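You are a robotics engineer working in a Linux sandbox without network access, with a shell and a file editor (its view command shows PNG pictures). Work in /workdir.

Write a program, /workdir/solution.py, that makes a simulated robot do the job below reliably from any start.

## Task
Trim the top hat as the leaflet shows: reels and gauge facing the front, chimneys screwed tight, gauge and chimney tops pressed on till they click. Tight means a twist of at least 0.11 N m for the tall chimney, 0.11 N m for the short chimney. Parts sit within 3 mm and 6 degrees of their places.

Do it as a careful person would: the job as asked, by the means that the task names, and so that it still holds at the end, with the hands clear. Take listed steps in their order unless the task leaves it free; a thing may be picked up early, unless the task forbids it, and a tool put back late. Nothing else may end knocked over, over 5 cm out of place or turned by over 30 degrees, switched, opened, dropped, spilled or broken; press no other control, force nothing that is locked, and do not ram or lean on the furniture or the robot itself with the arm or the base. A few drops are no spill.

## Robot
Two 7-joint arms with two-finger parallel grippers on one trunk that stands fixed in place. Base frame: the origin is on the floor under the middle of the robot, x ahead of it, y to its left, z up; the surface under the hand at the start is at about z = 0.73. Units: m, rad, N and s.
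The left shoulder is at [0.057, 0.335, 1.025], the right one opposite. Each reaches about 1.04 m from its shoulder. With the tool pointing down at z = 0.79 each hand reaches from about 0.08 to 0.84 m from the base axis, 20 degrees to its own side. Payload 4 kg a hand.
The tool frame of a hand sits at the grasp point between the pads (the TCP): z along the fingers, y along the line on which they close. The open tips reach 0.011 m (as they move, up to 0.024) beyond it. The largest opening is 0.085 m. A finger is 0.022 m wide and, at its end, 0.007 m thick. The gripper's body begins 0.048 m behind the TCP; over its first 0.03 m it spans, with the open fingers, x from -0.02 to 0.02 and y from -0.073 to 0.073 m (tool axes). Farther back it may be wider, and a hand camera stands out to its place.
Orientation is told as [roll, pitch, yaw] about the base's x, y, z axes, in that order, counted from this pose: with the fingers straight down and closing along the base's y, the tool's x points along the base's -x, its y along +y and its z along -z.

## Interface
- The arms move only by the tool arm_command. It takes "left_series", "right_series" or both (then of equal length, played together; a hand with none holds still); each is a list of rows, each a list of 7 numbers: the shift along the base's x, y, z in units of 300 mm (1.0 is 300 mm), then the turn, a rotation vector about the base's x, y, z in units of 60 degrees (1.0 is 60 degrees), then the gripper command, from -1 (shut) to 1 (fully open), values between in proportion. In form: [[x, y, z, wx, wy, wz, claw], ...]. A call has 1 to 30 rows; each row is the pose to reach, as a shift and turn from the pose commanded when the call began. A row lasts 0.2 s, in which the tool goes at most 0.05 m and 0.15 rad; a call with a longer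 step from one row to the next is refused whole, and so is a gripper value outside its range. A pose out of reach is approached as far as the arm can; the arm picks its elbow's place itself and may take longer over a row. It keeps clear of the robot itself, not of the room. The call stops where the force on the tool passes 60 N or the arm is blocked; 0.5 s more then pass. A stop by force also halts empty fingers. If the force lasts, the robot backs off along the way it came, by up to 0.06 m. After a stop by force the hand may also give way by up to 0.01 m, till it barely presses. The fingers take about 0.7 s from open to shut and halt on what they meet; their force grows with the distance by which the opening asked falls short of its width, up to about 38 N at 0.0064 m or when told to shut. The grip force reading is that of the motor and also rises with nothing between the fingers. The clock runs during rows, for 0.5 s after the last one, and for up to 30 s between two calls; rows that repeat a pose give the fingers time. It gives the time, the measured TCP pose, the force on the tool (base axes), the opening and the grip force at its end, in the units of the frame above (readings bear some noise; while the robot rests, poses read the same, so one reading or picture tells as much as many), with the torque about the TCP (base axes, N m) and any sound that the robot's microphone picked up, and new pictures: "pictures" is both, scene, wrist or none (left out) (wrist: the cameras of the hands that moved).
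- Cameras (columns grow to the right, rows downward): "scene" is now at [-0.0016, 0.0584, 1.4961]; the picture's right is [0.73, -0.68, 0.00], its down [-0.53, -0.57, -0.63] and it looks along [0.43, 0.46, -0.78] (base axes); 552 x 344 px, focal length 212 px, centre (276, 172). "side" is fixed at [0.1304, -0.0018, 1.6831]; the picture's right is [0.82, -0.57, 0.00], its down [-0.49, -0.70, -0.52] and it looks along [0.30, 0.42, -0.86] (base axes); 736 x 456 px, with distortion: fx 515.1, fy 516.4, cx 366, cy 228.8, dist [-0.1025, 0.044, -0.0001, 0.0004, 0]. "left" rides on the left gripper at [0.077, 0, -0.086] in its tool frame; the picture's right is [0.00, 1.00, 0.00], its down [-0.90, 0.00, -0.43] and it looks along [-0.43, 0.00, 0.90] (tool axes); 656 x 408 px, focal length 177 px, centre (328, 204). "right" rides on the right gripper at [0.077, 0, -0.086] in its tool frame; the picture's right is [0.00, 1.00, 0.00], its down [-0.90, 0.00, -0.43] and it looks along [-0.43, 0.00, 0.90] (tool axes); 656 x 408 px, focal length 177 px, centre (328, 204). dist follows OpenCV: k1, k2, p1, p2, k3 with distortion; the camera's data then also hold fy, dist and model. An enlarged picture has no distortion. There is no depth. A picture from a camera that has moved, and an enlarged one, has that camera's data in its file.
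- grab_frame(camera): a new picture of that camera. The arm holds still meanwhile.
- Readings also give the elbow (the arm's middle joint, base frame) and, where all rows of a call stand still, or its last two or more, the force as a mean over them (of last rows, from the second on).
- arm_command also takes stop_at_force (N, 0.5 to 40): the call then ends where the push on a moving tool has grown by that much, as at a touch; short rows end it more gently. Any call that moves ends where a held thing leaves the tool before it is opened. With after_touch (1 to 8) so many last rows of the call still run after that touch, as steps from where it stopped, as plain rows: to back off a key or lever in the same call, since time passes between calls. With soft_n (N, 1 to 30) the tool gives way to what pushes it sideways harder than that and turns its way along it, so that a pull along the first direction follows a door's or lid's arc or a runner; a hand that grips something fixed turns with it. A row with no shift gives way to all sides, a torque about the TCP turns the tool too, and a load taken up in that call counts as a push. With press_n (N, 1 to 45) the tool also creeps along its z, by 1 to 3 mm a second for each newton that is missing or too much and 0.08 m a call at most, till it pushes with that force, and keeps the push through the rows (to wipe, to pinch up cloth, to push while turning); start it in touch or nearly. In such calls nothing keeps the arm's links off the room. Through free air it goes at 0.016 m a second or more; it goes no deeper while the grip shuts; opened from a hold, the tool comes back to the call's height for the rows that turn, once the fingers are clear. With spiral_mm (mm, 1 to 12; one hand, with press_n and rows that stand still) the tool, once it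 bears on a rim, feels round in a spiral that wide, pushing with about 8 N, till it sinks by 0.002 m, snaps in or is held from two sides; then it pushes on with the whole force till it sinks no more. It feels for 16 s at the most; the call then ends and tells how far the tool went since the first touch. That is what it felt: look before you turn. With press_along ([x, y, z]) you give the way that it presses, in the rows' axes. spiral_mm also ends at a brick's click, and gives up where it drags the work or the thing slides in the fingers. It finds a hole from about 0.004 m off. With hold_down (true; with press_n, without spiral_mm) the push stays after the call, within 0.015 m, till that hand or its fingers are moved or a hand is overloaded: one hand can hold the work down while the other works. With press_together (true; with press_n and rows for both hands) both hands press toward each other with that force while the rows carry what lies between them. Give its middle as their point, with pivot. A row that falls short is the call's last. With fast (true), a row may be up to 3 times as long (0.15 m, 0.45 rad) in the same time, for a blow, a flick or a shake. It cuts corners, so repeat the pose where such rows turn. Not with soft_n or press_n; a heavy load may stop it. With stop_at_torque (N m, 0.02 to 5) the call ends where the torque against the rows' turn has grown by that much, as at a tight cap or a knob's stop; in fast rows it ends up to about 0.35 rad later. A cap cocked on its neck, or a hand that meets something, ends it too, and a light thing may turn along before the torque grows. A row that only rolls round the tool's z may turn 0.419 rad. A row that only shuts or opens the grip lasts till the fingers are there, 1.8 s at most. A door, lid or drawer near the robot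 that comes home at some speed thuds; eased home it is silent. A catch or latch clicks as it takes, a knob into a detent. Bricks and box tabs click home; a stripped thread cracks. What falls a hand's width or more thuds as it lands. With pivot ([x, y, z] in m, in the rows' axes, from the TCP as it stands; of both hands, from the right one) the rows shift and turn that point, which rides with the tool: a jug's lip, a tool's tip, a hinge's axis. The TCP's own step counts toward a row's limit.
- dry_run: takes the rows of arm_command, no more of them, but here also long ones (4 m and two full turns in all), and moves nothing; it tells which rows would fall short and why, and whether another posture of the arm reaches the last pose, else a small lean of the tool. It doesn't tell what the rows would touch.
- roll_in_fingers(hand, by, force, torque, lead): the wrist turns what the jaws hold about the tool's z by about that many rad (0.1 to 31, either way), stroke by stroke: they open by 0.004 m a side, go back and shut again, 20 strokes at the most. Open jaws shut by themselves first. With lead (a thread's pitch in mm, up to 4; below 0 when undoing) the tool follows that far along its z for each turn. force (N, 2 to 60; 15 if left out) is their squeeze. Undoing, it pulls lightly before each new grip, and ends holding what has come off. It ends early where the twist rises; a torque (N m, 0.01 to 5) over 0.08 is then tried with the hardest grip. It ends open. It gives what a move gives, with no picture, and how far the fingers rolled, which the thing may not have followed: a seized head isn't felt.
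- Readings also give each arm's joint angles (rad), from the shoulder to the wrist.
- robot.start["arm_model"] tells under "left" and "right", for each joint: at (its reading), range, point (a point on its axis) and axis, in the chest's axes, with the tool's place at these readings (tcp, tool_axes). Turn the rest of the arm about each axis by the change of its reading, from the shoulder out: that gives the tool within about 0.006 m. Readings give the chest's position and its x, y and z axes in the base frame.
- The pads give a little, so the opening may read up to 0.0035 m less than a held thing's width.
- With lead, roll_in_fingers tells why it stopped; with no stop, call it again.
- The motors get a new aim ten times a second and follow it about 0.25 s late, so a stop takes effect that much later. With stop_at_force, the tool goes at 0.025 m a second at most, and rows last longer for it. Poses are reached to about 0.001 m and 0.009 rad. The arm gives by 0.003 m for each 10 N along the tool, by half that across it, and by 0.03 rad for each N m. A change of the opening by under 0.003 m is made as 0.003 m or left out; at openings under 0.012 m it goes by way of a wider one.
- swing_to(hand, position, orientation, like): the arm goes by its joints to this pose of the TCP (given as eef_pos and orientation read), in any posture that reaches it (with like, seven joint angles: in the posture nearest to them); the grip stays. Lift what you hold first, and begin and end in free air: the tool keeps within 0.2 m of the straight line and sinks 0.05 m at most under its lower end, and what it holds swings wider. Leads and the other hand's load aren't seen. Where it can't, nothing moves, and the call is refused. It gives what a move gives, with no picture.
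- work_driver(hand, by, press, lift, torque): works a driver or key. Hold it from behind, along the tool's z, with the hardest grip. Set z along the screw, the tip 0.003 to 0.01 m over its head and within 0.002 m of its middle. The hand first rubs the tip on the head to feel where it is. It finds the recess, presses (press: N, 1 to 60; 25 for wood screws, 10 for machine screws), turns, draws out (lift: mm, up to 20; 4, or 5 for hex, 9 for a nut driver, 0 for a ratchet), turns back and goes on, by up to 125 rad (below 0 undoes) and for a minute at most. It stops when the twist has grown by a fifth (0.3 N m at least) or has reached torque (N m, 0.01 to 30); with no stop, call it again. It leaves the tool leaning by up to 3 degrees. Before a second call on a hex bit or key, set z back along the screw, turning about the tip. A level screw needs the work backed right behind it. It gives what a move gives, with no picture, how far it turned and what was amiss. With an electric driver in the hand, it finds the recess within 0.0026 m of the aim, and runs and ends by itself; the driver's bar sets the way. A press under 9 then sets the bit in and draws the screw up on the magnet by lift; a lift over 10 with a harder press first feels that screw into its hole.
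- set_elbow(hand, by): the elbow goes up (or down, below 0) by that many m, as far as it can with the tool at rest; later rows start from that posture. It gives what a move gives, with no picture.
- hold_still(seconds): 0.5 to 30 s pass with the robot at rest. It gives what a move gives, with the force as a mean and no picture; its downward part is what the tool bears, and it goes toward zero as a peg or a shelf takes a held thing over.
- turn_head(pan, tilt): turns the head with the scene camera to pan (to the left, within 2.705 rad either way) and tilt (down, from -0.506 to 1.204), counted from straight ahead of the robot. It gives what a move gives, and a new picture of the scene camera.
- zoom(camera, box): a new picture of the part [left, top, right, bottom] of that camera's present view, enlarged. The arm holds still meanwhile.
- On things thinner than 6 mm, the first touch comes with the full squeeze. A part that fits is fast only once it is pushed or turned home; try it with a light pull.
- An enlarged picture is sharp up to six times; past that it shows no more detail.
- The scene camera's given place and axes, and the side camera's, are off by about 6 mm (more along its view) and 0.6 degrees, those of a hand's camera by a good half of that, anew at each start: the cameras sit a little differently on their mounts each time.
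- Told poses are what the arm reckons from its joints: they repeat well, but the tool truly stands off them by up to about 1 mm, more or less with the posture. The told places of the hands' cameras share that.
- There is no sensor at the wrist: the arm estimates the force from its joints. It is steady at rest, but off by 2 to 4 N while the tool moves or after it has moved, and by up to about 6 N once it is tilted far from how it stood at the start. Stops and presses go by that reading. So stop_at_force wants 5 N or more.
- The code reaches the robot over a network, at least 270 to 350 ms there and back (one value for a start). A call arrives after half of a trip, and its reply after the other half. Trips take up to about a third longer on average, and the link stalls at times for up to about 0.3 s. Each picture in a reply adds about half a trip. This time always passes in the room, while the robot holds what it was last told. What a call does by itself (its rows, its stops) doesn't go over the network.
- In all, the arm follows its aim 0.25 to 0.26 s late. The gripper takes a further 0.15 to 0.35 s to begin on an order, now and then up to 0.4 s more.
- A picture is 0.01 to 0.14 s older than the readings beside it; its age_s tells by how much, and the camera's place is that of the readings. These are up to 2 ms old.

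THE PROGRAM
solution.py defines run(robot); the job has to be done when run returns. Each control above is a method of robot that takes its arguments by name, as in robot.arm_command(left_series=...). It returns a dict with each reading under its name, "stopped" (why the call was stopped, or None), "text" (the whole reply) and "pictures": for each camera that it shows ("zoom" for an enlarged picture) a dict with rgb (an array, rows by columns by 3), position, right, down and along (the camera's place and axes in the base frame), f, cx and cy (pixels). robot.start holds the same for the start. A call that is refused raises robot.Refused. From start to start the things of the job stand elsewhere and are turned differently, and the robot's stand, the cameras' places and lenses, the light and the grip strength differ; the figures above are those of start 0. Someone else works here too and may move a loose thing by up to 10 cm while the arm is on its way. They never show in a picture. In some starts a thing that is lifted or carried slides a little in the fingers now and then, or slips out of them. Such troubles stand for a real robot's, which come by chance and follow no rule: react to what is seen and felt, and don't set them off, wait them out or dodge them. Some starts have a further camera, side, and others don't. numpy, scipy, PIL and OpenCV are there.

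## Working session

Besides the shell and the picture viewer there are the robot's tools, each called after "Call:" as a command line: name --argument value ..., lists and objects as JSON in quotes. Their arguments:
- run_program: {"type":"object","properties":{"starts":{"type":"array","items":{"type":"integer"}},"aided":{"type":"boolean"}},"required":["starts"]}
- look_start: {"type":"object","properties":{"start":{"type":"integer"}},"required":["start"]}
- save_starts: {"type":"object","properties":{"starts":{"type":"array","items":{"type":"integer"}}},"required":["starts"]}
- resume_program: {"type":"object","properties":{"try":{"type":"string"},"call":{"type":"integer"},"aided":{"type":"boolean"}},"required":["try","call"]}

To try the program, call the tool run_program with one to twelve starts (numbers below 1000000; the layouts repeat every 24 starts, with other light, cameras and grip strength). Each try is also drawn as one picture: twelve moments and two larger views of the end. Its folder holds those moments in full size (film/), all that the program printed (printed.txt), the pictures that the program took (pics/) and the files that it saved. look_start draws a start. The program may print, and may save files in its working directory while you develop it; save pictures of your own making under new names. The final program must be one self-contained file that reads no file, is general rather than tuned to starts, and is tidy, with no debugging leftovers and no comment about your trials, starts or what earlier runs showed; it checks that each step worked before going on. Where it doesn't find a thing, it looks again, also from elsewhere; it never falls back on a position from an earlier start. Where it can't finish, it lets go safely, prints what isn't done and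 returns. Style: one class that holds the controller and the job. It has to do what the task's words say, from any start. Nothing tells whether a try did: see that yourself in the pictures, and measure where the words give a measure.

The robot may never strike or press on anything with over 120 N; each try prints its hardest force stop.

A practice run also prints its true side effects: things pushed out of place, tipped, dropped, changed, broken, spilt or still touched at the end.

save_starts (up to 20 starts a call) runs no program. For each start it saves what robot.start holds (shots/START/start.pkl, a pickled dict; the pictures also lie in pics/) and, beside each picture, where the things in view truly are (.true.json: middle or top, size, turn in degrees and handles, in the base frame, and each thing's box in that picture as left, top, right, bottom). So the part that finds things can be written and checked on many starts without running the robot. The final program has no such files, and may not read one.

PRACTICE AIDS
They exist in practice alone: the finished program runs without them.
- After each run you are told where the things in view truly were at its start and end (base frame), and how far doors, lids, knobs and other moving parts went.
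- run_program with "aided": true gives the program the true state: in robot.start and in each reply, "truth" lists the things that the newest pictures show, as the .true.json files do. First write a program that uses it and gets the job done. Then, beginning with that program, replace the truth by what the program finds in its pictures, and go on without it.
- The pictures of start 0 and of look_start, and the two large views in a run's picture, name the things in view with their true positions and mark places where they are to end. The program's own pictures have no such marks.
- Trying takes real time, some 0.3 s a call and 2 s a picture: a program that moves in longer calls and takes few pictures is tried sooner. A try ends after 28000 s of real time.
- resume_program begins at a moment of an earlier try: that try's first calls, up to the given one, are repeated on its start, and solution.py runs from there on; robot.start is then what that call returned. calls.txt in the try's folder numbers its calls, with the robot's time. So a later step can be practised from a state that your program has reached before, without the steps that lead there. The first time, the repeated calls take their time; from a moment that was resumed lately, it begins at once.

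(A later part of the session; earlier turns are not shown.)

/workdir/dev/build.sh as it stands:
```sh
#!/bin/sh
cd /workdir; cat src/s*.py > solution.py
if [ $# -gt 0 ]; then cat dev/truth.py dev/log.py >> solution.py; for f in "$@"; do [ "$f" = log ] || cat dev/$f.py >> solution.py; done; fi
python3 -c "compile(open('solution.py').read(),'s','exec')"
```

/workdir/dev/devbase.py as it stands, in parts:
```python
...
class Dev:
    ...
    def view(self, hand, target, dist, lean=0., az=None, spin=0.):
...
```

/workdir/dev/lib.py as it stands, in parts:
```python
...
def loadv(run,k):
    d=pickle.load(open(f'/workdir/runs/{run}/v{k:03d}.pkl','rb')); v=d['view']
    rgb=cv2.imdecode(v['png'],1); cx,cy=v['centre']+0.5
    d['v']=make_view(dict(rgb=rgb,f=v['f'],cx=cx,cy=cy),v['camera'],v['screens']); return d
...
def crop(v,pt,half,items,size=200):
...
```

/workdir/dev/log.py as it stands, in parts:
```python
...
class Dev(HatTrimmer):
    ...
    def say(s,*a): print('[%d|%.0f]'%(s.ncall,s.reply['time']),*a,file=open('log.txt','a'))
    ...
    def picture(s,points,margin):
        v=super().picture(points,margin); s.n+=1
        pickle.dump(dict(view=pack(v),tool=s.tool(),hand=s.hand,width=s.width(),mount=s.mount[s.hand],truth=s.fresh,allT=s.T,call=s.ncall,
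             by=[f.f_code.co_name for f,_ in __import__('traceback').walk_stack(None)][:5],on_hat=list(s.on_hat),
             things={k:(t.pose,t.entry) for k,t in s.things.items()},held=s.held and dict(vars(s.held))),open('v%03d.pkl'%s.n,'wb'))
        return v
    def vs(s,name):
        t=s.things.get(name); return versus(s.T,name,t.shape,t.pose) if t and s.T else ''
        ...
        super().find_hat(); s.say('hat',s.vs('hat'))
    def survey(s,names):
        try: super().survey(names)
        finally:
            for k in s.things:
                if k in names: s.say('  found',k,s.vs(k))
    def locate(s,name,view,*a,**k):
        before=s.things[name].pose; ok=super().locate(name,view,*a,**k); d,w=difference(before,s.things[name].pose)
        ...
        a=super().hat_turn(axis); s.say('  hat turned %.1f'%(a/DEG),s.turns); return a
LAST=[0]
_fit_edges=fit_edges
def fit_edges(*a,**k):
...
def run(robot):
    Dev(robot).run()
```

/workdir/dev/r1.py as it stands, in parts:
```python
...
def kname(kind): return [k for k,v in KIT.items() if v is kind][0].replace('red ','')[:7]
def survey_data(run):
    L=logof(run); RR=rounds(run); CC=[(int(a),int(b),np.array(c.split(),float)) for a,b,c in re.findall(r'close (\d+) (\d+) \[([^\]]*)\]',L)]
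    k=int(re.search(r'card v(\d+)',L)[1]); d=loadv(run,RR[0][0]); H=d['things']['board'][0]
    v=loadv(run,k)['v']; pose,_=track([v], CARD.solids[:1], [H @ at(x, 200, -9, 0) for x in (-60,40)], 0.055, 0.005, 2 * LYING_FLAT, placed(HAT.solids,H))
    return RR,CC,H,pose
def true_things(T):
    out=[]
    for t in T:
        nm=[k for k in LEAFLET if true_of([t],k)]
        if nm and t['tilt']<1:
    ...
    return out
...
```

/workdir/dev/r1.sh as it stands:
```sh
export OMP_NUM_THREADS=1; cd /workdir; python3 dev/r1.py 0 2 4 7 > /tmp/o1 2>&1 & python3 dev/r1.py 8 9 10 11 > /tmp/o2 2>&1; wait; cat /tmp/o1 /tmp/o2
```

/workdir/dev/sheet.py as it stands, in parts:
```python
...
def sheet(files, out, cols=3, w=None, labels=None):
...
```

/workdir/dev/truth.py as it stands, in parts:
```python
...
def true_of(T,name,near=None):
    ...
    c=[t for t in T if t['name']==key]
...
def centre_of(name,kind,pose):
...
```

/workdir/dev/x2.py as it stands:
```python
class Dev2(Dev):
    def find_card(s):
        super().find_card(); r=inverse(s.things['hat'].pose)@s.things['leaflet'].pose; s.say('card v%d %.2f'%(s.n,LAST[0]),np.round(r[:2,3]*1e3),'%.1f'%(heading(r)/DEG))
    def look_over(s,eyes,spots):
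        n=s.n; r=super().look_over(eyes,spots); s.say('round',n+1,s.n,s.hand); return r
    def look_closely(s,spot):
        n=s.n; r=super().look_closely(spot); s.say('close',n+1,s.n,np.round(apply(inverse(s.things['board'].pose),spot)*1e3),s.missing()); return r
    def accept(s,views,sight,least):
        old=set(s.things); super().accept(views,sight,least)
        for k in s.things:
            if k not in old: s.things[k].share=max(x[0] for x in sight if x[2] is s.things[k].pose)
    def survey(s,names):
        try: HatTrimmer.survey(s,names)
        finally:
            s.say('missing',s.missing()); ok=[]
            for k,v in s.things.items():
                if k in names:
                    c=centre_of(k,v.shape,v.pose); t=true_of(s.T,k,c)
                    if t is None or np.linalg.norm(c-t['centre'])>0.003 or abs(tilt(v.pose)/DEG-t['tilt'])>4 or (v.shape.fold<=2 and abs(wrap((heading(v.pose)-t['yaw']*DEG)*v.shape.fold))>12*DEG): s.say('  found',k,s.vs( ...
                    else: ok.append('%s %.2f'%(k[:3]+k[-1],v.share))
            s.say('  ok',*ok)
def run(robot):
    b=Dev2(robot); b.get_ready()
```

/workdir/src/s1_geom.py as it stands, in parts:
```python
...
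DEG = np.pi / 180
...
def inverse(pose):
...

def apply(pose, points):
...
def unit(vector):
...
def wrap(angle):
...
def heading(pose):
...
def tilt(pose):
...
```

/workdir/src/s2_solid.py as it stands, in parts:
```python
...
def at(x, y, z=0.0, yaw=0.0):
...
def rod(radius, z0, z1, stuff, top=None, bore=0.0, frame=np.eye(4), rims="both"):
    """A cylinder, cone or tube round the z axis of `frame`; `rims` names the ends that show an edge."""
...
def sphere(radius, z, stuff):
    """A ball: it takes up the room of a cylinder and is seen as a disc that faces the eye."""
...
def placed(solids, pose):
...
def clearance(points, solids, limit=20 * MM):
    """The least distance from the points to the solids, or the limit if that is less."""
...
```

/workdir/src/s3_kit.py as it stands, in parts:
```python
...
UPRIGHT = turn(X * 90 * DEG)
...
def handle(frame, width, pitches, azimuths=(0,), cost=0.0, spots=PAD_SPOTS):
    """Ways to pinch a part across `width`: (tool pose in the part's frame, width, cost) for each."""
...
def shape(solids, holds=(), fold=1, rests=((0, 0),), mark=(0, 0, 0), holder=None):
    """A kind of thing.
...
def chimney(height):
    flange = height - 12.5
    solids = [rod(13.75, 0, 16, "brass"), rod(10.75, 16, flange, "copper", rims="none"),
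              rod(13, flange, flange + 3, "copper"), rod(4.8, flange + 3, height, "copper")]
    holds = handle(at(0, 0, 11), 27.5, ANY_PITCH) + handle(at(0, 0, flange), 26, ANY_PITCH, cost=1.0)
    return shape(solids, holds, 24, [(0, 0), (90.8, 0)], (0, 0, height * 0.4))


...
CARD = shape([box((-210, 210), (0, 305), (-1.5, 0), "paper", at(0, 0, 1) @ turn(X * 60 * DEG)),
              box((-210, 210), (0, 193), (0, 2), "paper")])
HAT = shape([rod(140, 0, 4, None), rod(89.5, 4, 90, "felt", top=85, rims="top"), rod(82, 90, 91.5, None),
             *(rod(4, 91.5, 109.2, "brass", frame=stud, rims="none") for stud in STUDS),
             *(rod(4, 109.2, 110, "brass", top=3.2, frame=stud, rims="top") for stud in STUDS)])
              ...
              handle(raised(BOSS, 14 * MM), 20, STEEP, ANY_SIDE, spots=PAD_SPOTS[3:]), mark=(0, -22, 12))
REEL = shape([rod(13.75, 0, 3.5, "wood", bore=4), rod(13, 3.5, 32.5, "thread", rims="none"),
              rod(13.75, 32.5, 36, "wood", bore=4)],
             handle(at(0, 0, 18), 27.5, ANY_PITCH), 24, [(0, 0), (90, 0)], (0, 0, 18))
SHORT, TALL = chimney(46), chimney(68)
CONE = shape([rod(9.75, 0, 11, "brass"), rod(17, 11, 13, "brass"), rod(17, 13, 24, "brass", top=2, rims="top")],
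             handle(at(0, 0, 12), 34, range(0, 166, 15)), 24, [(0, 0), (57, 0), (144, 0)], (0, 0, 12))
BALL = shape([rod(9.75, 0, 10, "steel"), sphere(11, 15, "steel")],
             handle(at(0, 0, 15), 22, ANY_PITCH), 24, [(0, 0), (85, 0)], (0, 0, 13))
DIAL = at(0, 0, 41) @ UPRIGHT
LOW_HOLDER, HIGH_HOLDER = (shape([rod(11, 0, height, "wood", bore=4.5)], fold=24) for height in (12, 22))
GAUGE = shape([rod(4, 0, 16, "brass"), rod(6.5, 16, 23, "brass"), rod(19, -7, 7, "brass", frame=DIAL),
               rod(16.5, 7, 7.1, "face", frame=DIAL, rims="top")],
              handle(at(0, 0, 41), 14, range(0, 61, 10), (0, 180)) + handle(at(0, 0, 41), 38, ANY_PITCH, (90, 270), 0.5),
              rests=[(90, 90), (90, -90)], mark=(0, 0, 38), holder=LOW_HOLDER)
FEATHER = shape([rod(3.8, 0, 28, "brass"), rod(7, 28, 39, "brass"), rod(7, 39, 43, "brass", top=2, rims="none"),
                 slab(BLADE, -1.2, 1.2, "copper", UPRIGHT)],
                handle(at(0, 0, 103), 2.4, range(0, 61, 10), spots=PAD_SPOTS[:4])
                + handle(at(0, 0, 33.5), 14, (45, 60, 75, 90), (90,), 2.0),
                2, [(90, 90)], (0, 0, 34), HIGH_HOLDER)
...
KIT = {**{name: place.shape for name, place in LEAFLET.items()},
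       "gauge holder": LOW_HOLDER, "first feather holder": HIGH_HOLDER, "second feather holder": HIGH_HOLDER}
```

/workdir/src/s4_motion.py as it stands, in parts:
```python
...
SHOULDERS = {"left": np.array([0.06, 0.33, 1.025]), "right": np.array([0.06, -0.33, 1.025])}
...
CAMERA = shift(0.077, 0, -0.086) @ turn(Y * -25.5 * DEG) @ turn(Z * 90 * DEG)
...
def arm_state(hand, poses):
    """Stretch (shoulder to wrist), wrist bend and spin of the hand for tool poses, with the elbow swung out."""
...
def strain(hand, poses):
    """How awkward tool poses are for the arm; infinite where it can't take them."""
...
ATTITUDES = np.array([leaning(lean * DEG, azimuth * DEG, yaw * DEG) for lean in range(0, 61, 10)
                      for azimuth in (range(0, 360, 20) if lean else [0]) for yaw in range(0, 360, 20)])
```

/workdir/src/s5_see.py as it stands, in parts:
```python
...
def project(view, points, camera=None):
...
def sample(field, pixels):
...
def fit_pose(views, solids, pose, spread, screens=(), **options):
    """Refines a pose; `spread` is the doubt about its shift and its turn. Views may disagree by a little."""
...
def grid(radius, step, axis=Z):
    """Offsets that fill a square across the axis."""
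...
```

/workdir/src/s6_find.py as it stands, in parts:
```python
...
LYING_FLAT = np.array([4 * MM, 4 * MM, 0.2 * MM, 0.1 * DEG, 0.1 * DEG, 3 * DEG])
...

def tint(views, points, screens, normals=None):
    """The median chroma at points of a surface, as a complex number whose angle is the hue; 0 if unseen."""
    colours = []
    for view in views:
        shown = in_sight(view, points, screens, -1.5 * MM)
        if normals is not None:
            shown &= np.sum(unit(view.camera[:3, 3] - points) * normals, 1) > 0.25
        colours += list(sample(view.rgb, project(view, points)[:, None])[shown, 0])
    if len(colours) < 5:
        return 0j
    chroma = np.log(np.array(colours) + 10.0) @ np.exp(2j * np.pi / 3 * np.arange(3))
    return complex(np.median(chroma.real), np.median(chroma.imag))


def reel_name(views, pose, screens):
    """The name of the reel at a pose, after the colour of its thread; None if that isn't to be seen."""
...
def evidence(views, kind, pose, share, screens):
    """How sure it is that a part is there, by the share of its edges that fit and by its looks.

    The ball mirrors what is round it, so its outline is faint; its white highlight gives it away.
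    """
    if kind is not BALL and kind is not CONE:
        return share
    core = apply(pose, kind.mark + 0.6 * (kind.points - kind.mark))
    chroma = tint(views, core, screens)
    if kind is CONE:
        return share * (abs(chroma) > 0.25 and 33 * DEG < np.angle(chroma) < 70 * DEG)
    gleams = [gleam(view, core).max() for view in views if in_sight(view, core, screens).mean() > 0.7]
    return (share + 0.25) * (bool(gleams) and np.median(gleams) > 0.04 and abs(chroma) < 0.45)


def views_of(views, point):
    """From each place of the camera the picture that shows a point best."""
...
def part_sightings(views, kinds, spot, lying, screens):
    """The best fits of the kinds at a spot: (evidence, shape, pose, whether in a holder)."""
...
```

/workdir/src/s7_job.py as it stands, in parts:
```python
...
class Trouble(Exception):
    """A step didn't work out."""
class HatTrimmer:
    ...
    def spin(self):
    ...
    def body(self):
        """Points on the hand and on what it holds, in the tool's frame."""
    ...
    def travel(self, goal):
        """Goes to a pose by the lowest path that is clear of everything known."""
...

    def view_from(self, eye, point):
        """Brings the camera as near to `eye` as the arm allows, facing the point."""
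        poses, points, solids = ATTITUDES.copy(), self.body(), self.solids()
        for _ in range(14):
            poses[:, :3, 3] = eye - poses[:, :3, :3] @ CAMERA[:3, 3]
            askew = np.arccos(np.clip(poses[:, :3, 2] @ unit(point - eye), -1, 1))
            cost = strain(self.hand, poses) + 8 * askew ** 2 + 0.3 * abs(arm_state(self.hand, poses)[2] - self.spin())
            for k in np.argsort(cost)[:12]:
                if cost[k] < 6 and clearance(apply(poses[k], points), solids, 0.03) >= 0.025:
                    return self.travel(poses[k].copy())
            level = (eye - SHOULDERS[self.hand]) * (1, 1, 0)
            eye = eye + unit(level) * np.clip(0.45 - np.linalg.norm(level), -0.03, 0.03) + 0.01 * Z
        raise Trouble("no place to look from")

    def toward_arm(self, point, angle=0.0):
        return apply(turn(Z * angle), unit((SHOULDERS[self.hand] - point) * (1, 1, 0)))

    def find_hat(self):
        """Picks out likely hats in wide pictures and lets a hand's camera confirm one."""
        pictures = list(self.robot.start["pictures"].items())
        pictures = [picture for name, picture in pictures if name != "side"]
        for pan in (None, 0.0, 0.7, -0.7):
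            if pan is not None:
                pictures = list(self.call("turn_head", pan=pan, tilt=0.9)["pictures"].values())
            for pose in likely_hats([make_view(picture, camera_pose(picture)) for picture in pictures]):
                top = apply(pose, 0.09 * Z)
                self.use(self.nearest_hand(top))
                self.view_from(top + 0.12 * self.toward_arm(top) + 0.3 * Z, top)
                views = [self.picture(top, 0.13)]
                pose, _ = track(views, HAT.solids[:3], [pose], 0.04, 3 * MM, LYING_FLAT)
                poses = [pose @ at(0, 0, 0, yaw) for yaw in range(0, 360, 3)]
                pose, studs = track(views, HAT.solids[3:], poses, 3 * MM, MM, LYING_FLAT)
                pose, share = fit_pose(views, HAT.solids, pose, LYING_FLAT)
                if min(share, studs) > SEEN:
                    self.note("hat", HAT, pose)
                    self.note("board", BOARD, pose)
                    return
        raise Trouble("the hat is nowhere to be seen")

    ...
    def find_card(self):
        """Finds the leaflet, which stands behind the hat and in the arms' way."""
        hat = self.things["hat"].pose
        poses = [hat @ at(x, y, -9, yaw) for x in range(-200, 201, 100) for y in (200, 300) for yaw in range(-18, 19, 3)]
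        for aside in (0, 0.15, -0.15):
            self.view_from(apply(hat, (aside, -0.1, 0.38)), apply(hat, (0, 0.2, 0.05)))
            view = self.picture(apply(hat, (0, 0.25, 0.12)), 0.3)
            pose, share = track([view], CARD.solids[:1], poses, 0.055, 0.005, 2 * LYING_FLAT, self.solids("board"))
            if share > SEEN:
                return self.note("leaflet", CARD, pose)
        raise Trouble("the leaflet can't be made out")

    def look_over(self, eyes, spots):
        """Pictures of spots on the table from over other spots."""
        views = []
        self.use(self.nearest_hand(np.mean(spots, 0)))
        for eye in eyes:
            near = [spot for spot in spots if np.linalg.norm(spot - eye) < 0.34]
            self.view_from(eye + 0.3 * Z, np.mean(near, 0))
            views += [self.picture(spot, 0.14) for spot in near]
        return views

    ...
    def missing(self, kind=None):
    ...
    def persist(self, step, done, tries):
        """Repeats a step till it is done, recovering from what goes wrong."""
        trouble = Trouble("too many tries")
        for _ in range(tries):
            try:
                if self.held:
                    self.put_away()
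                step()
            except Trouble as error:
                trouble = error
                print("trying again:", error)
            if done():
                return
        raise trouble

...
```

```bash
cd /workdir; cat > dev/c7.py <<'E'
exec(open('/workdir/dev/r1.py').read().split("if __name__")[0])
ims=[];lab=[]
for n,name,groups in [(4,'gauge',[(9,20),(23,24)]),(9,'cone',[(6,17),(26,29)]),(10,'red reel',[(9,20),(39,40)]),(10,'left feather',[(9,20),(21,22)])]:
    run=f'022_start{n}'; RR,CC,H,card=survey_data(run); known=placed(HAT.solids,H)+placed(CARD.solids,card)
    TT=true_things(loadv(run,RR[-1][1])['allT']); k=KIT[name]
    cands=[p for nm,kk,p in TT if kk is k and (nm==name or k is FEATHER)]; p=max(cands,key=lambda p:apply(inverse(H),p[:3,3])[0])
    print(n,name,np.round(apply(inverse(H),p[:3,3])*1e3))
    for a,z in groups:
        V=[loadv(run,i)['v'] for i in range(a,z+1)]; pt=apply(p,k.mark); W=views_of(V,pt)
        solids=k.solids+(k.holder.solids if k.holder else [])
        if not W: print('  no views'); continue
        q,sh=fit_pose(W,solids,p,LYING_FLAT,known)
        print('  ',len(W),'%.2f'%sh,['%.2f'%fit_pose([w],solids,p,LYING_FLAT,known)[1] for w in W],['%.2f'%(np.linalg.norm(pt-w.camera[:3,3])/w.f*1e3) for w in W],
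              [(kname(o[1]),round(float(o[0]),2)) for o in part_sightings(V,[REEL,SHORT,CONE,GAUGE,FEATHER],p[:3,3],False,known)], reel_name(W,q,known) if k is REEL else '')
        for w in W: ims.append(crop(w,apply(p,(k.points.min(0)+k.points.max(0))/2),.065 if k is FEATHER else .035,[(solids,q)],260)); lab.append(f'{n} {name}')
sheet(ims,'dev/a.png',6,None,lab)
E
OMP_NUM_THREADS=1 python3 dev/c7.py
```

```text
4 gauge [179. 123.   0.]
   1 0.48 ['0.48'] ['0.64'] [('gauge', 0.41), ('cone', 0.28), ('reel', 0.17)] 
   2 0.46 ['0.51', '0.42'] ['0.43', '0.41'] [('gauge', 0.47), ('short c', 0.19), ('reel', 0.2)] 
9 cone [202. 285.  -9.]
   3 0.63 ['0.81', '0.61', '0.56'] ['0.79', '0.79', '0.98'] [('cone', 0.0), ('reel', 0.25)] 
  no views
10 red reel [ 268. -128.   -0.]
   1 0.65 ['0.65'] ['0.57'] [('reel', 0.56), ('short c', 0.28), ('cone', -0.1)] red reel
   1 0.61 ['0.61'] ['0.57'] [('reel', 0.5), ('short c', 0.23), ('gauge', 0.19)] red reel
10 left feather [316. 121.   0.]
   3 0.51 ['0.68', '0.65', '0.68'] ['0.69', '0.61', '0.72'] [('right f', 0.5), ('reel', 0.23), ('cone', 0.21)] 
   2 0.63 ['0.64', '0.64'] ['0.41', '0.40'] [('right f', 0.65), ('reel', 0.19), ('short c', 0.23)] 
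```

View /workdir/dev/a.png

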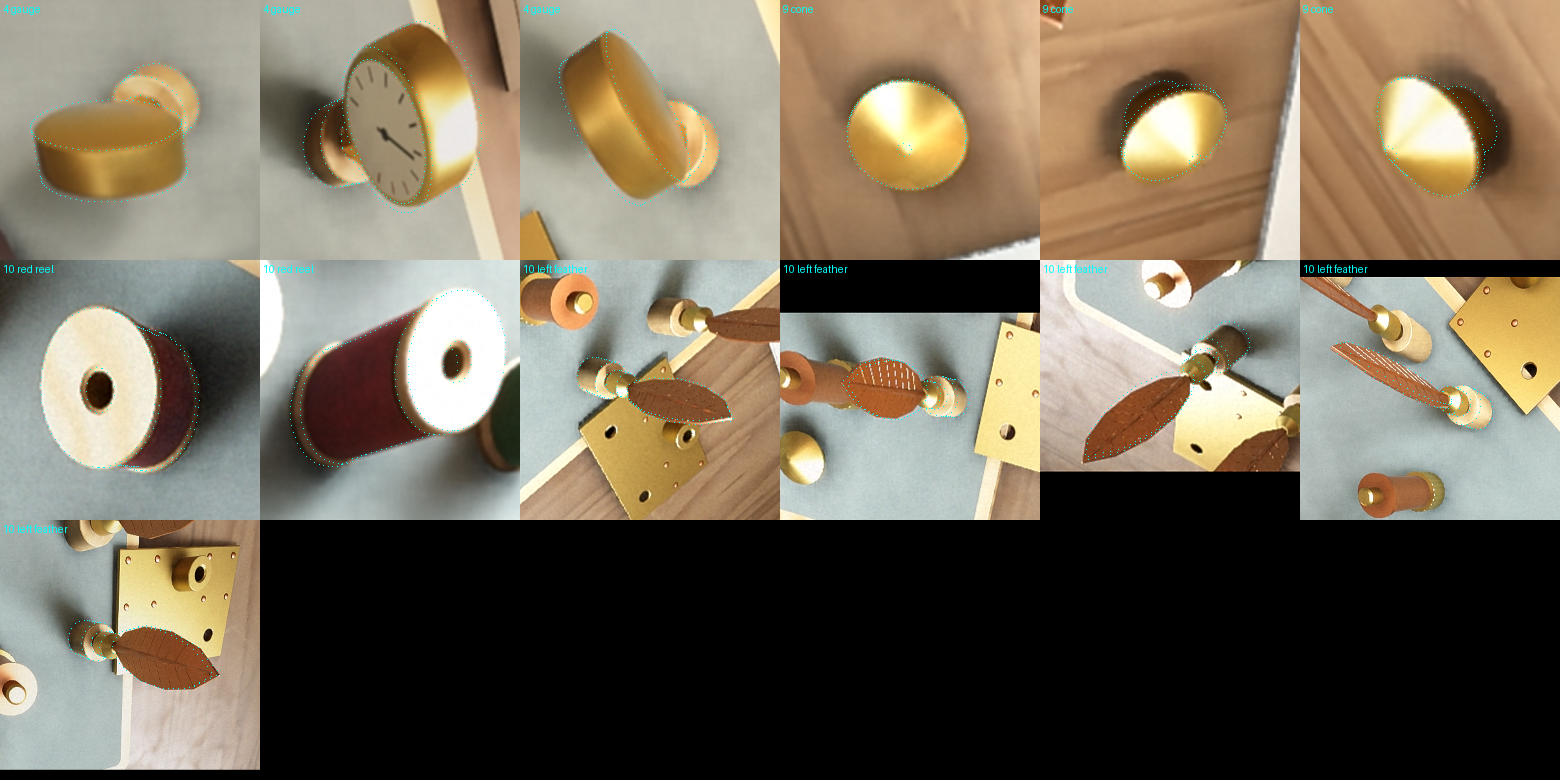

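```bash
cd /workdir; cat > dev/c8.py <<'E'
exec(open('/workdir/dev/r1.py').read().split("if __name__")[0])
data=[]
for n in (0,2,4,7,8,10):
    run=f'022_start{n}'; RR,CC,H,card=survey_data(run); p=[p for nm,k,p in true_things(loadv(run,RR[-1][1])['allT']) if k is GAUGE][0]
    for a,z,c in CC:
        W=views_of([loadv(run,i)['v'] for i in range(a,z+1)],apply(p,GAUGE.mark))
        if len(W)==2: data.append((W,p))
print(len(data))
def G(r,t0,t1,f,zc=41,hr=11,rims='both'):
    D=at(0,0,zc)@UPRIGHT
    return [rod(hr,0,12,'wood',bore=4.5),rod(4,0,16,'brass'),rod(6.5,16,23,'brass'),rod(r,-t0,t1,'brass',frame=D,rims=rims),rod(f,t1,t1+.1,'face',frame=D,rims='top')]
for a in [(19,7,7,16.5),(18.6,6.6,6.6,16.5),(18.6,6.3,7,16.5),(18.3,6.6,7,16.5),(18.6,6.6,7,16),(18.6,6.6,7,15.5),(18.6,6.6,7,17),(18.6,6.6,7,16.5,40.5),(18.6,6.6,7,16.5,41.5),(18.6,6.6,7,16.5,41,10.5),(18.6,6.6,7,16.5,41,11.5),(18.6,6.6,7,16.5,41,11,'foot')]:
    print(a,np.round([fit_pose(W,G(*a),p,LYING_FLAT)[1] for W,p in data],2))
E
OMP_NUM_THREADS=1 python3 dev/c8.py
```

```text
6
(19, 7, 7, 16.5) [0.54 0.59 0.46 0.58 0.57 0.52]
(18.6, 6.6, 6.6, 16.5) [0.6  0.67 0.61 0.63 0.64 0.61]
(18.6, 6.3, 7, 16.5) [0.63 0.65 0.61 0.63 0.66 0.62]
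(18.3, 6.6, 7, 16.5) [0.62 0.65 0.61 0.63 0.65 0.61]
(18.6, 6.6, 7, 16) [0.62 0.61 0.57 0.6  0.64 0.58]
(18.6, 6.6, 7, 15.5) [0.6  0.57 0.54 0.57 0.58 0.54]
(18.6, 6.6, 7, 17) [0.6  0.62 0.57 0.6  0.62 0.57]
(18.6, 6.6, 7, 16.5, 40.5) [0.61 0.64 0.59 0.6  0.66 0.61]
(18.6, 6.6, 7, 16.5, 41.5) [0.61 0.65 0.56 0.62 0.62 0.57]
(18.6, 6.6, 7, 16.5, 41, 10.5) [0.6  0.61 0.57 0.58 0.62 0.6 ]
(18.6, 6.6, 7, 16.5, 41, 11.5) [0.56 0.61 0.53 0.55 0.55 0.53]
(18.6, 6.6, 7, 16.5, 41, 11, 'foot') [0.66 0.69 0.65 0.6  0.67 0.6 ]
```

```bash
cd /workdir; cat > dev/c9.py <<'E'
exec(open('/workdir/dev/r1.py').read().split("if __name__")[0])
D={}
for n in (0,2,4,7,8,10,11):
    run=f'022_start{n}'; RR,CC,H,card=survey_data(run); TT=true_things(loadv(run,RR[0][1])['allT'])
    G=[[loadv(run,i)['v'] for i in range(a,z+1)] for a,z,c in CC+RR[:1]]
    for nm,k,p in TT:
        for V in G:
            W=views_of(V,apply(p,k.mark))
            if len(W)>=2: D.setdefault(kname(k),[]).append((W,p))
def test(key,label,solids):
    r=[fit_pose(W,solids,p,LYING_FLAT)[1] for W,p in D[key][:24]]; print(key,label,len(r),'%.3f min %.2f'%(np.mean(r),min(r)),flush=True)
def RE(rf,rt,t,h,b): return [rod(rf,0,t,'w',bore=b),rod(rt,t,h-t,'t',rims='none'),rod(rf,h-t,h,'w',bore=b)]
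for a in [(13.75,13,3.5,36,4),(13.5,13,3.5,36,4),(14,13,3.5,36,4),(13.75,12.5,3.5,36,4),(13.75,13.4,3.5,36,4),(13.75,13,3,36,4),(13.75,13,2.5,36,4),(13.75,13,3.5,35.5,4),(13.75,13,3.5,36.5,4),(13.75,13,3.5,36,3.5),(13.75,13,3.5,36,4.5)]: test('reel',a,RE(*a))
def CO(rb,hb,r,t,top,rt): return [rod(rb,0,hb,'b'),rod(r,hb,hb+t,'b'),rod(r,hb+t,top,'b',top=rt,rims='top')]
for a in [(9.75,11,17,2,24,2),(9.75,11,16.7,2,24,2),(9.75,11,17,1,24,2),(9.75,11,17,2,24,.5),(9.75,10,17,2,24,2),(9.75,12,17,2,24,2),(9,11,17,2,24,2),(10.5,11,17,2,24,2)]: test('cone',a,CO(*a))
test('cone','norim',CO(9.75,11,17,2,24,2)[:2]+[rod(17,13,24,'b',top=2,rims='none')])
for a in [(9.75,10,11,15),(9.75,10,10.6,15),(9,10,11,15),(9.75,8,11,15),(9.75,6,11,15),(9.75,10,11,14),(9.75,10,11,16)]: test('ball',a,[rod(a[0],0,a[1],'s'),sphere(a[2],a[3],'s')])
E
OMP_NUM_THREADS=1 python3 dev/c9.py
```

```text
reel (13.75, 13, 3.5, 36, 4) 24 0.603 min 0.52
reel (13.5, 13, 3.5, 36, 4) 24 0.572 min 0.48
reel (14, 13, 3.5, 36, 4) 24 0.612 min 0.50
reel (13.75, 12.5, 3.5, 36, 4) 24 0.579 min 0.52
reel (13.75, 13.4, 3.5, 36, 4) 24 0.607 min 0.52
reel (13.75, 13, 3, 36, 4) 24 0.617 min 0.51
reel (13.75, 13, 2.5, 36, 4) 24 0.630 min 0.53
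reel (13.75, 13, 3.5, 35.5, 4) 24 0.591 min 0.49
reel (13.75, 13, 3.5, 36.5, 4) 24 0.613 min 0.54
reel (13.75, 13, 3.5, 36, 3.5) 24 0.625 min 0.52
reel (13.75, 13, 3.5, 36, 4.5) 24 0.581 min 0.50
cone (9.75, 11, 17, 2, 24, 2) 9 0.648 min 0.51
cone (9.75, 11, 16.7, 2, 24, 2) 9 0.582 min 0.43
cone (9.75, 11, 17, 1, 24, 2) 9 0.639 min 0.44
cone (9.75, 11, 17, 2, 24, 0.5) 9 0.656 min 0.49
cone (9.75, 10, 17, 2, 24, 2) 9 0.608 min 0.45
cone (9.75, 12, 17, 2, 24, 2) 9 0.662 min 0.54
cone (9, 11, 17, 2, 24, 2) 9 0.650 min 0.52
cone (10.5, 11, 17, 2, 24, 2) 9 0.645 min 0.51
cone norim 9 0.704 min 0.55
ball (9.75, 10, 11, 15) 7 0.416 min 0.31
ball (9.75, 10, 10.6, 15) 7 0.391 min 0.32
ball (9, 10, 11, 15) 7 0.439 min 0.29
ball (9.75, 8, 11, 15) 7 0.383 min 0.29
ball (9.75, 6, 11, 15) 7 0.371 min 0.28
ball (9.75, 10, 11, 14) 7 0.391 min 0.31
ball (9.75, 10, 11, 16) 7 0.406 min 0.31
```

```bash
cd /workdir; python3 - <<'E'
s=open('dev/c9.py').read()
s=s[:s.index('def test(')]+'''
def score(key,solids): return np.mean([fit_pose(W,solids,p,LYING_FLAT)[1] for W,p in D[key][:20]])
def descend(key,f,x,step=0.3):
    x=np.array(x,float); best=score(key,f(*x)); s0=best
    for it in range(2):
        for i in range(len(x)):
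            for d in (step,-step):
                moved=False
                while True:
                    y=x.copy(); y[i]+=d; s=score(key,f(*y))
                    if s>best+0.001: best,x,moved=s,y,True
                    else: break
                if moved: break
    print(key,len(D[key]),'%.3f -> %.3f'%(s0,best),x,flush=True)
def RE(rf,rt,t,h,b): return [rod(rf,0,t,'w',bore=b),rod(rt,t,h-t,'t',rims='none'),rod(rf,h-t,h,'w',bore=b)]
def CO(rb,hb,r,t,top,rt): return [rod(rb,0,hb,'b'),rod(r,hb,hb+t,'b'),rod(r,hb+t,top,'b',top=rt,rims='none')]
def BA(rb,hb,r,z): return [rod(rb,0,hb,'s'),sphere(r,z,'s')]
def CH(rf,hf,rb,fl,ft,rr,rs,h): return [rod(rf,0,hf,'b'),rod(rb,hf,fl,'c',rims='none'),rod(rr,fl,fl+ft,'c'),rod(rs,fl+ft,h,'c')]
if sys.argv[1]=='a':
    descend('reel',RE,(13.9,13.2,2.5,36.2,3.6)); descend('cone',CO,(9.75,11.5,17,2,24,1.5)); descend('ball',BA,(9.3,10,11,15))
else:
    descend('short c',CH,(13.75,16,10.75,33.5,3,13,4.8,46)); descend('tall ch',CH,(13.75,16,10.75,55.5,3,13,4.8,68))
'''
open('dev/c10.py','w').write(s)
E
export OMP_NUM_THREADS=1; python3 dev/c10.py a > /tmp/o1 2>&1 & python3 dev/c10.py b > /tmp/o2 2>&1; wait; cat /tmp/o1 /tmp/o2
```

```text
reel 47 0.672 -> 0.695 [13.9 13.2  1.6 35.9  3.3]
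cone 9 0.712 -> 0.764 [ 8.85 12.7  17.    1.1  24.    1.5 ]
ball 7 0.434 -> 0.469 [ 8.7 10.  11.  16.2]
short c 7 0.691 -> 0.710 [13.75 16.9  10.75 33.8   3.   13.    4.8  45.7 ]
tall ch 11 0.716 -> 0.725 [13.75 16.6  10.75 55.8   3.   13.    4.8  67.7 ]
```

```bash
cd /workdir; python3 - <<'E'
s=open('src/s3_kit.py').read()
s=s.replace('''REEL = shape([rod(13.75, 0, 3.5, "wood", bore=4), rod(13, 3.5, 32.5, "thread", rims="none"),
              rod(13.75, 32.5, 36, "wood", bore=4)],''','''REEL = shape([rod(13.9, 0, 2, "wood", bore=3.3), rod(13.2, 2, 34, "thread", rims="none"),
              rod(13.9, 34, 36, "wood", bore=3.3)],''')
s=s.replace('''CONE = shape([rod(9.75, 0, 11, "brass"), rod(17, 11, 13, "brass"), rod(17, 13, 24, "brass", top=2, rims="top")],
             handle(at(0, 0, 12), 34,''','''CONE = shape([rod(9, 0, 12.5, "brass"), rod(17, 12.5, 13.8, "brass"), rod(17, 13.8, 24, "brass", top=1.5, rims="none")],
             handle(at(0, 0, 13), 34,''')
s=s.replace('BALL = shape([rod(9.75, 0, 10, "steel"), sphere(11, 15, "steel")],','BALL = shape([rod(9, 0, 10, "steel"), sphere(11, 15.5, "steel")],')
s=s.replace('rod(13.75, 0, 16, "brass"), rod(10.75, 16, flange,','rod(13.75, 0, 16.7, "brass"), rod(10.75, 16.7, flange,').replace('flange = height - 12.5','flange = height - 12.2')
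s=s.replace('''rod(19, -7, 7, "brass", frame=DIAL),
               rod(16.5, 7, 7.1,''','''rod(18.5, -6.5, 6.8, "brass", frame=DIAL),
               rod(16.5, 6.8, 6.9,''')
open('src/s3_kit.py','w').write(s)
s=open('src/s6_find.py').read()
s=s.replace('''        colours += list(sample(view.rgb, project(view, points)[:, None])[shown, 0])
''','''        pixels = sample(view.rgb, project(view, points)[:, None])[shown, 0]
        colours += list(pixels[pixels.min(1) < palest])
''').replace('def tint(views, points, screens, normals=None):','def tint(views, points, screens, normals=None, palest=256):')
s=s.replace('chroma = tint(views, core, screens)','chroma = tint(views, core, screens, palest=170)')
open('src/s6_find.py','w').write(s)
s=open('src/s7_job.py').read()
old=s[s.index('    def view_from('):s.index('    def toward_arm(')]
new='''    def view_from(self, eye, spots, radius=0.05):
        """Brings the camera as near to `eye` as the arm allows, with the spots and what is round them in view."""
        poses, points, solids = ATTITUDES.copy(), self.body(), self.solids()
        marks = np.concatenate([spot + grid(radius, radius) for spot in np.reshape(spots, (-1, 3))])
        for _ in range(14):
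            poses[:, :3, 3] = eye - poses[:, :3, :3] @ CAMERA[:3, 3]
            rays = unit(marks - eye) @ (poses @ CAMERA)[:, :3, :3]
            across, down = (np.arctan2(rays[..., k], rays[..., 2]) / DEG for k in (0, 1))
            outside = np.maximum(np.maximum(abs(across) - 50, abs(down + 17) - 25), 0)
            cost = (strain(self.hand, poses) + np.minimum(outside, 20).mean(1) / 2
                    + 0.3 * abs(arm_state(self.hand, poses)[2] - self.spin()))
            for k in np.argsort(cost)[:12]:
                if cost[k] < 7 and clearance(apply(poses[k], points), solids, 0.03) >= 0.025:
                    return self.travel(poses[k].copy())
            level = (eye - SHOULDERS[self.hand]) * (1, 1, 0)
            eye = eye + unit(level) * np.clip(0.45 - np.linalg.norm(level), -0.03, 0.03) + 0.01 * Z
        raise Trouble("no place to look from")

'''
s=s.replace(old,new)
s=s.replace("self.view_from(top + 0.12 * self.toward_arm(top) + 0.3 * Z, top)","self.view_from(top + 0.12 * self.toward_arm(top) + 0.3 * Z, top, 0.13)")
s=s.replace("self.view_from(apply(hat, (aside, -0.1, 0.38)), apply(hat, (0, 0.2, 0.05)))","self.view_from(apply(hat, (aside, -0.1, 0.38)), apply(hat, (0, 0.2, 0.05)), 0.1)")
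s=s.replace("self.view_from(eye + 0.3 * Z, np.mean(near, 0))","self.view_from(eye + 0.3 * Z, near, 0.08)")
open('src/s7_job.py','w').write(s)
E
sh dev/r1.sh
```

```text
== 022_start0 rounds 3 43s missing [] close *
    plae 0.77 cone 0.83 shoy 0.70 rigr 0.66 grel 0.67 lefr 0.58 redl 0.71 gaue 0.57 purl 0.71 blul 0.68 taly 0.70 yell 0.68 band 0.68 ball 0.67
== 022_start2 rounds 2 70s missing [] close * *
    plae 0.83 cone 0.73 shoy 0.71 grel 0.75 taly 0.73 purl 0.70 redl 0.73 blul 0.71 yell 0.73 ball 0.75 rigr 0.67 lefr 0.68 gaue 0.66 band 0.71
== 022_start4 rounds 2 54s missing [] close *
    rigr 0.64 lefr 0.65 plae 0.75 shoy 0.67 cone 0.64 grel 0.69 taly 0.62 purl 0.68 redl 0.72 blul 0.58 yell 0.59 ball 0.68 gaue 0.63 band 0.68
== 022_start7 rounds 2 41s missing [] close
      yellow reel d(-72.8 17.6 0.0) tilt 0/0 0.62
    rigr 0.60 lefr 0.62 gaue 0.61 plae 0.75 shoy 0.72 purl 0.75 cone 0.73 grel 0.69 blul 0.66 taly 0.75 redl 0.70 ball 0.79 band 0.73
== 022_start8 rounds 2 76s missing [] close * *
    rigr 0.61 cone 0.73 plae 0.73 redl 0.74 grel 0.72 purl 0.71 taly 0.73 blul 0.69 yell 0.74 shoy 0.59 ball 0.75 lefr 0.68 gaue 0.65 band 0.59
== 022_start9 rounds 2 40s missing [] close
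    rigr 0.67 lefr 0.69 plae 0.84 cone 0.78 gaue 0.66 shoy 0.74 taly 0.76 purl 0.77 redl 0.77 blul 0.70 yell 0.72 grel 0.79 ball 0.77 band 0.75
== 022_start10 rounds 5 158s missing ['red reel', 'ball'] close (394,-33) * * * (165,145) (-332,-140) (-410,3) (-301,-175) (211,-127) (-26,-177) (-131,-272) * (-328,-148) (436,104) (-344,-131) (-421,-9)
    taly 0.66 cone 0.65 shoy 0.67 purl 0.71 grel 0.66 gaue 0.62 rigr 0.66 lefr 0.65 plae 0.75 band 0.62 yell 0.61 blul 0.68
== 022_start11 rounds 2 115s missing [] close * * (199,96) *
    plae 0.79 rigr 0.62 purl 0.74 cone 0.66 redl 0.66 taly 0.76 blul 0.70 grel 0.65 yell 0.75 ball 0.76 shoy 0.63 lefr 0.56 gaue 0.52 band 0.71
```

```bash
cd /workdir; python3 - <<'E'
s=open('dev/log.py').read()
s=s.replace("""by=[f.f_code.co_name for f,_ in __import__('traceback').walk_stack(None)][:5]""","""by=[f.name for f in __import__('traceback').extract_stack()][::-1][1:6]""")
s=s.replace("""LAST=[0]
""","""    def find_card(s):
        super().find_card(); r=inverse(s.things['hat'].pose)@s.things['leaflet'].pose; s.say('card v%d %.2f'%(s.n,LAST[0]),np.round(r[:2,3]*1e3),'%.1f'%(heading(r)/DEG))
    def look_over(s,eyes,spots):
        n=s.n; r=super().look_over(eyes,spots); s.say('round',n+1,s.n,s.hand); return r
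    def look_closely(s,spot):
        n=s.n; r=super().look_closely(spot); s.say('close',n+1,s.n,np.round(apply(inverse(s.things['board'].pose),spot)*1e3),s.missing()); return r
    def accept(s,views,sight,least):
        old=set(s.things); super().accept(views,sight,least)
        for k in s.things:
            if k not in old: s.things[k].share=max(x[0] for x in sight if x[2] is s.things[k].pose)
    def survey(s,names):
        try: HatTrimmer.survey(s,names)
        finally:
            ok=[]
            for k,v in s.things.items():
                if k in names:
                    c=centre_of(k,v.shape,v.pose); t=true_of(s.T,k,c); sh=getattr(v,'share',0)
                    if t is None or np.linalg.norm(c-t['centre'])>0.003 or abs(tilt(v.pose)/DEG-t['tilt'])>4 or (v.shape.fold<=2 and abs(wrap((heading(v.pose)-t['yaw']*DEG)*v.shape.fold))>12*DEG): s.say('  found',k,s.vs(k),'%.2f'%sh)
                    else: ok.append('%s %.2f'%(k[:3]+k[-1],sh))
            s.say('  ok',*ok,'missing',s.missing())
_init=Trouble.__init__
def _loud(self,*a):
    _init(self,*a)
    if DEV: DEV[0].say('TROUBLE',*a)
Trouble.__init__=_loud; DEV=[]
LAST=[0]
""")
s=s.replace("""    def survey(s,names):
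        try: super().survey(names)
        finally:
            for k in s.things:
                if k in names: s.say('  found',k,s.vs(k))
""","")
s=s.replace("""    Dev(robot).run()""","""    DEV.append(Dev(robot))
    try: DEV[0].run()
    except Trouble as e: print('FAILED',e)
    print('real %.0f s, sim %.0f s, pictures %d'%(time.time()-DEV[0].t0,DEV[0].reply['time'],DEV[0].n))""")
open('dev/log.py','w').write(s)
s=open('src/s7_job.py').read()
s=s.replace('''                print("trying again:", error)\n''','')
open('src/s7_job.py','w').write(s)
E
dev/build.sh log
```

```text
(no output)
```

Call:
run_program --starts '[0,2,6,7]' --aided true

```text
start 0: the program ran to its end; ended at 1257 s after 464 calls; force stops 0; side effects: th whistle on the floor; picture: runs/023_start0/film.png
truly, at the start (base frame, m): felt top hat middle [0.45, 0.5, 0.794], turned -90.0 degrees; leather hatband middle [0.45, 0.874, 0.756], turned 45.0 degrees; red thread reel middle [0.306, 0.231, 0.757], turned -172.0 degrees; yellow thread reel middle [0.325, 0.35, 0.757], turned -90.0 degrees; green thread reel middle [0.33, 0.17, 0.757], turned -90.0 degrees; blue thread reel middle [0.308, 0.3, 0.757], turned -67.0 degrees; purple thread reel middle [0.385, 0.195, 0.757], turned -90.0 degrees; copper feather middle [0.575, 0.245, 0.8], turned -90.0 degrees; copper feather middle [0.575, 0.185, 0.8], turned -90.0 degrees; crown plate middle [0.476, 0.275, 0.748], turned -90.0 degrees; tall chimney middle [0.51, 0.175, 0.773], turned -90.0 degrees; cone cowl middle [0.481, 0.114, 0.751], turned -6.0 degrees; short chimney middle [0.445, 0.175, 0.762], turned -90.0 degrees; ball whistle middle [0.266, 0.521, 0.743], turned -118.0 degrees; steam gauge middle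 [0.57, 0.32, 0.769], turned -90.0 degrees; grey project board middle [0.45, 0.5, 0.746], turned -90.0 degrees
truly, at the end (base frame, m): felt top hat middle [0.452, 0.497, 0.794], turned -90.0 degrees; leather hatband middle [0.257, 0.551, 0.75], turned 60.0 degrees; red thread reel middle [0.306, 0.231, 0.757], turned -172.0 degrees; yellow thread reel middle [0.325, 0.35, 0.757], turned -90.0 degrees; green thread reel middle [0.33, 0.17, 0.757], turned -90.0 degrees; blue thread reel middle [0.308, 0.3, 0.757], turned -67.0 degrees; purple thread reel middle [0.385, 0.195, 0.757], turned -90.0 degrees; copper feather middle [0.575, 0.245, 0.8], turned -90.0 degrees; copper feather middle [0.575, 0.185, 0.8], turned -90.0 degrees; crown plate middle [0.476, 0.275, 0.748], turned -90.0 degrees; tall chimney middle [0.51, 0.175, 0.773], turned -90.0 degrees; cone cowl middle [0.481, 0.114, 0.751], turned -6.0 degrees; short chimney middle [0.445, 0.175, 0.762], turned -90.0 degrees; ball whistle middle [0.458, 0.477, 0.01], turned -26.0 degrees; steam gauge middle [0.57, 0.32, 0.769], turned -90.0 degrees; grey project board middle [0.45, 0.5, 0.746], turned -90.0 degrees
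FAILED not seen anywhere: band
real 2107 s, sim 1256 s, pictures 270

start 2: the program ran to its end; ended at 1457 s after 508 calls; force stops 0; side effects: none; picture: runs/023_start2/film.png
truly, at the start (base frame, m): felt top hat middle [0.742, 0.106, 0.794], turned -135.0 degrees; leather hatband middle [0.957, 0.319, 0.756], turned -81.0 degrees; red thread reel middle [0.459, -0.006, 0.757], turned 82.0 degrees; yellow thread reel middle [0.548, 0.088, 0.757], turned -135.0 degrees; green thread reel middle [0.424, -0.043, 0.757], turned -135.0 degrees; blue thread reel middle [0.506, 0.046, 0.757], turned -135.0 degrees; purple thread reel middle [0.483, -0.076, 0.757], turned 142.0 degrees; copper feather middle [0.651, -0.163, 0.8], turned -135.0 degrees; copper feather middle [0.608, -0.205, 0.8], turned -135.0 degrees; crown plate middle [0.602, -0.072, 0.748], turned -135.0 degrees; tall chimney middle [0.555, -0.166, 0.773], turned -135.0 degrees; cone cowl middle [0.428, -0.121, 0.751], turned -159.0 degrees; short chimney middle [0.509, -0.12, 0.762], turned -135.0 degrees; ball whistle middle [0.444, 0.078, 0.743], turned -68.0 degrees; steam gauge middle [0.7, -0.106, 0.769], turned -135.0 degrees
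truly, at the end (base frame, m): felt top hat middle [0.743, 0.105, 0.794], turned -135.0 degrees; leather hatband middle [0.651, 0.284, 0.751], turned 9.0 degrees; red thread reel middle [0.459, -0.006, 0.757], turned 82.0 degrees; yellow thread reel middle [0.548, 0.088, 0.757], turned -135.0 degrees; green thread reel middle [0.424, -0.043, 0.757], turned -135.0 degrees; blue thread reel middle [0.506, 0.046, 0.757], turned -135.0 degrees; purple thread reel middle [0.483, -0.076, 0.757], turned 142.0 degrees; copper feather middle [0.651, -0.163, 0.8], turned -135.0 degrees; copper feather middle [0.608, -0.205, 0.8], turned -135.0 degrees; crown plate middle [0.602, -0.072, 0.748], turned -135.0 degrees; tall chimney middle [0.555, -0.166, 0.773], turned -135.0 degrees; cone cowl middle [0.428, -0.121, 0.751], turned -159.0 degrees; short chimney middle [0.509, -0.12, 0.762], turned -135.0 degrees; ball whistle middle [0.444, 0.078, 0.743], turned -68.0 degrees; steam gauge middle [0.7, -0.106, 0.769], turned -135.0 degrees
FAILED not seen anywhere: band
real 2366 s, sim 1455 s, pictures 325

start 6: the program ran to its end; ended at 1336 s after 484 calls; force stops 0; side effects: none; picture: runs/023_start6/film.png
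truly, at the start (base frame, m): felt top hat middle [0.45, 0.5, 0.794], turned -90.0 degrees; leather hatband middle [0.431, 0.821, 0.756], turned -156.0 degrees; red thread reel middle [0.325, 0.23, 0.757], turned -90.0 degrees; yellow thread reel middle [0.325, 0.35, 0.757], turned -90.0 degrees; green thread reel middle [0.33, 0.17, 0.757], turned -90.0 degrees; blue thread reel middle [0.325, 0.29, 0.757], turned -90.0 degrees; purple thread reel middle [0.385, 0.195, 0.757], turned -90.0 degrees; copper feather middle [0.575, 0.245, 0.8], turned -90.0 degrees; copper feather middle [0.575, 0.185, 0.8], turned -90.0 degrees; crown plate middle [0.476, 0.275, 0.748], turned -90.0 degrees; tall chimney middle [0.51, 0.175, 0.773], turned -90.0 degrees; cone cowl middle [0.265, 0.148, 0.744], turned -86.0 degrees; short chimney middle [0.445, 0.175, 0.762], turned -90.0 degrees; ball whistle middle [0.261, 0.235, 0.743], turned 4.0 degrees; steam gauge middle [0.57, 0.32, 0.769], turned -90.0 degrees; grey project board middle [0.45, 0.5, 0.746], turned -90.0 degrees
truly, at the end (base frame, m): felt top hat middle [0.452, 0.497, 0.794], turned -90.0 degrees; leather hatband middle [0.353, 0.912, 0.755], turned -22.0 degrees; red thread reel middle [0.325, 0.23, 0.757], turned -90.0 degrees; yellow thread reel middle [0.325, 0.35, 0.757], turned -90.0 degrees; green thread reel middle [0.33, 0.17, 0.757], turned -90.0 degrees; blue thread reel middle [0.325, 0.29, 0.757], turned -90.0 degrees; purple thread reel middle [0.385, 0.195, 0.757], turned -90.0 degrees; copper feather middle [0.575, 0.245, 0.8], turned -90.0 degrees; copper feather middle [0.575, 0.185, 0.8], turned -90.0 degrees; crown plate middle [0.476, 0.275, 0.748], turned -90.0 degrees; tall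 chimney middle [0.51, 0.175, 0.773], turned -90.0 degrees; cone cowl middle [0.265, 0.148, 0.744], turned -86.0 degrees; short chimney middle [0.445, 0.175, 0.762], turned -90.0 degrees; ball whistle middle [0.261, 0.235, 0.743], turned 4.0 degrees; steam gauge middle [0.57, 0.32, 0.769], turned -90.0 degrees; grey project board middle [0.45, 0.5, 0.746], turned -90.0 degrees
FAILED not seen anywhere: band
real 2198 s, sim 1335 s, pictures 294

start 7: the program ran to its end; ended at 1423 s after 505 calls; force stops 0; side effects: th band on the floor; picture: runs/023_start7/film.png
truly, at the start (base frame, m): felt top hat middle [0.4, 0.55, 0.794], turned -90.0 degrees; leather hatband middle [0.333, 0.873, 0.756], turned -140.0 degrees; red thread reel middle [0.275, 0.28, 0.757], turned -90.0 degrees; yellow thread reel middle [0.275, 0.4, 0.757], turned -90.0 degrees; green thread reel middle [0.27, 0.235, 0.757], turned 42.0 degrees; blue thread reel middle [0.275, 0.34, 0.757], turned -90.0 degrees; purple thread reel middle [0.345, 0.232, 0.757], turned -31.0 degrees; copper feather middle [0.525, 0.295, 0.8], turned -90.0 degrees; copper feather middle [0.525, 0.235, 0.8], turned -90.0 degrees; crown plate middle [0.459, 0.136, 0.748], turned -158.0 degrees; tall chimney middle [0.46, 0.225, 0.773], turned -90.0 degrees; cone cowl middle [0.222, 0.29, 0.742], turned 104.0 degrees; short chimney middle [0.395, 0.225, 0.762], turned -90.0 degrees; ball whistle middle [0.598, 0.21, 0.743], turned -106.0 degrees; steam gauge middle [0.52, 0.37, 0.769], turned -90.0 degrees; grey project board middle [0.4, 0.55, 0.746], turned -90.0 degrees
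truly, at the end (base frame, m): felt top hat middle [0.405, 0.543, 0.794], turned -92.0 degrees; leather hatband middle [0.147, 0.225, 0.048], turned -126.0 degrees; red thread reel middle [0.275, 0.28, 0.757], turned -90.0 degrees; yellow thread reel middle [0.275, 0.4, 0.757], turned -90.0 degrees; green thread reel middle [0.27, 0.235, 0.757], turned 42.0 degrees; blue thread reel middle [0.275, 0.34, 0.757], turned -90.0 degrees; purple thread reel middle [0.345, 0.232, 0.757], turned -31.0 degrees; copper feather middle [0.525, 0.295, 0.8], turned -90.0 degrees; copper feather middle [0.525, 0.235, 0.8], turned -90.0 degrees; crown plate middle [0.459, 0.136, 0.748], turned -158.0 degrees; tall chimney middle [0.46, 0.225, 0.773], turned -90.0 degrees; cone cowl middle [0.222, 0.29, 0.742], turned 104.0 degrees; short chimney middle [0.395, 0.225, 0.762], turned -90.0 degrees; ball whistle middle [0.598, 0.21, 0.743], turned -106.0 degrees; steam gauge middle [0.52, 0.37, 0.769], turned -90.0 degrees; grey project board middle [0.4, 0.55, 0.746], turned -90.0 degrees
FAILED not seen anywhere: band
real 2512 s, sim 1421 s, pictures 324
```

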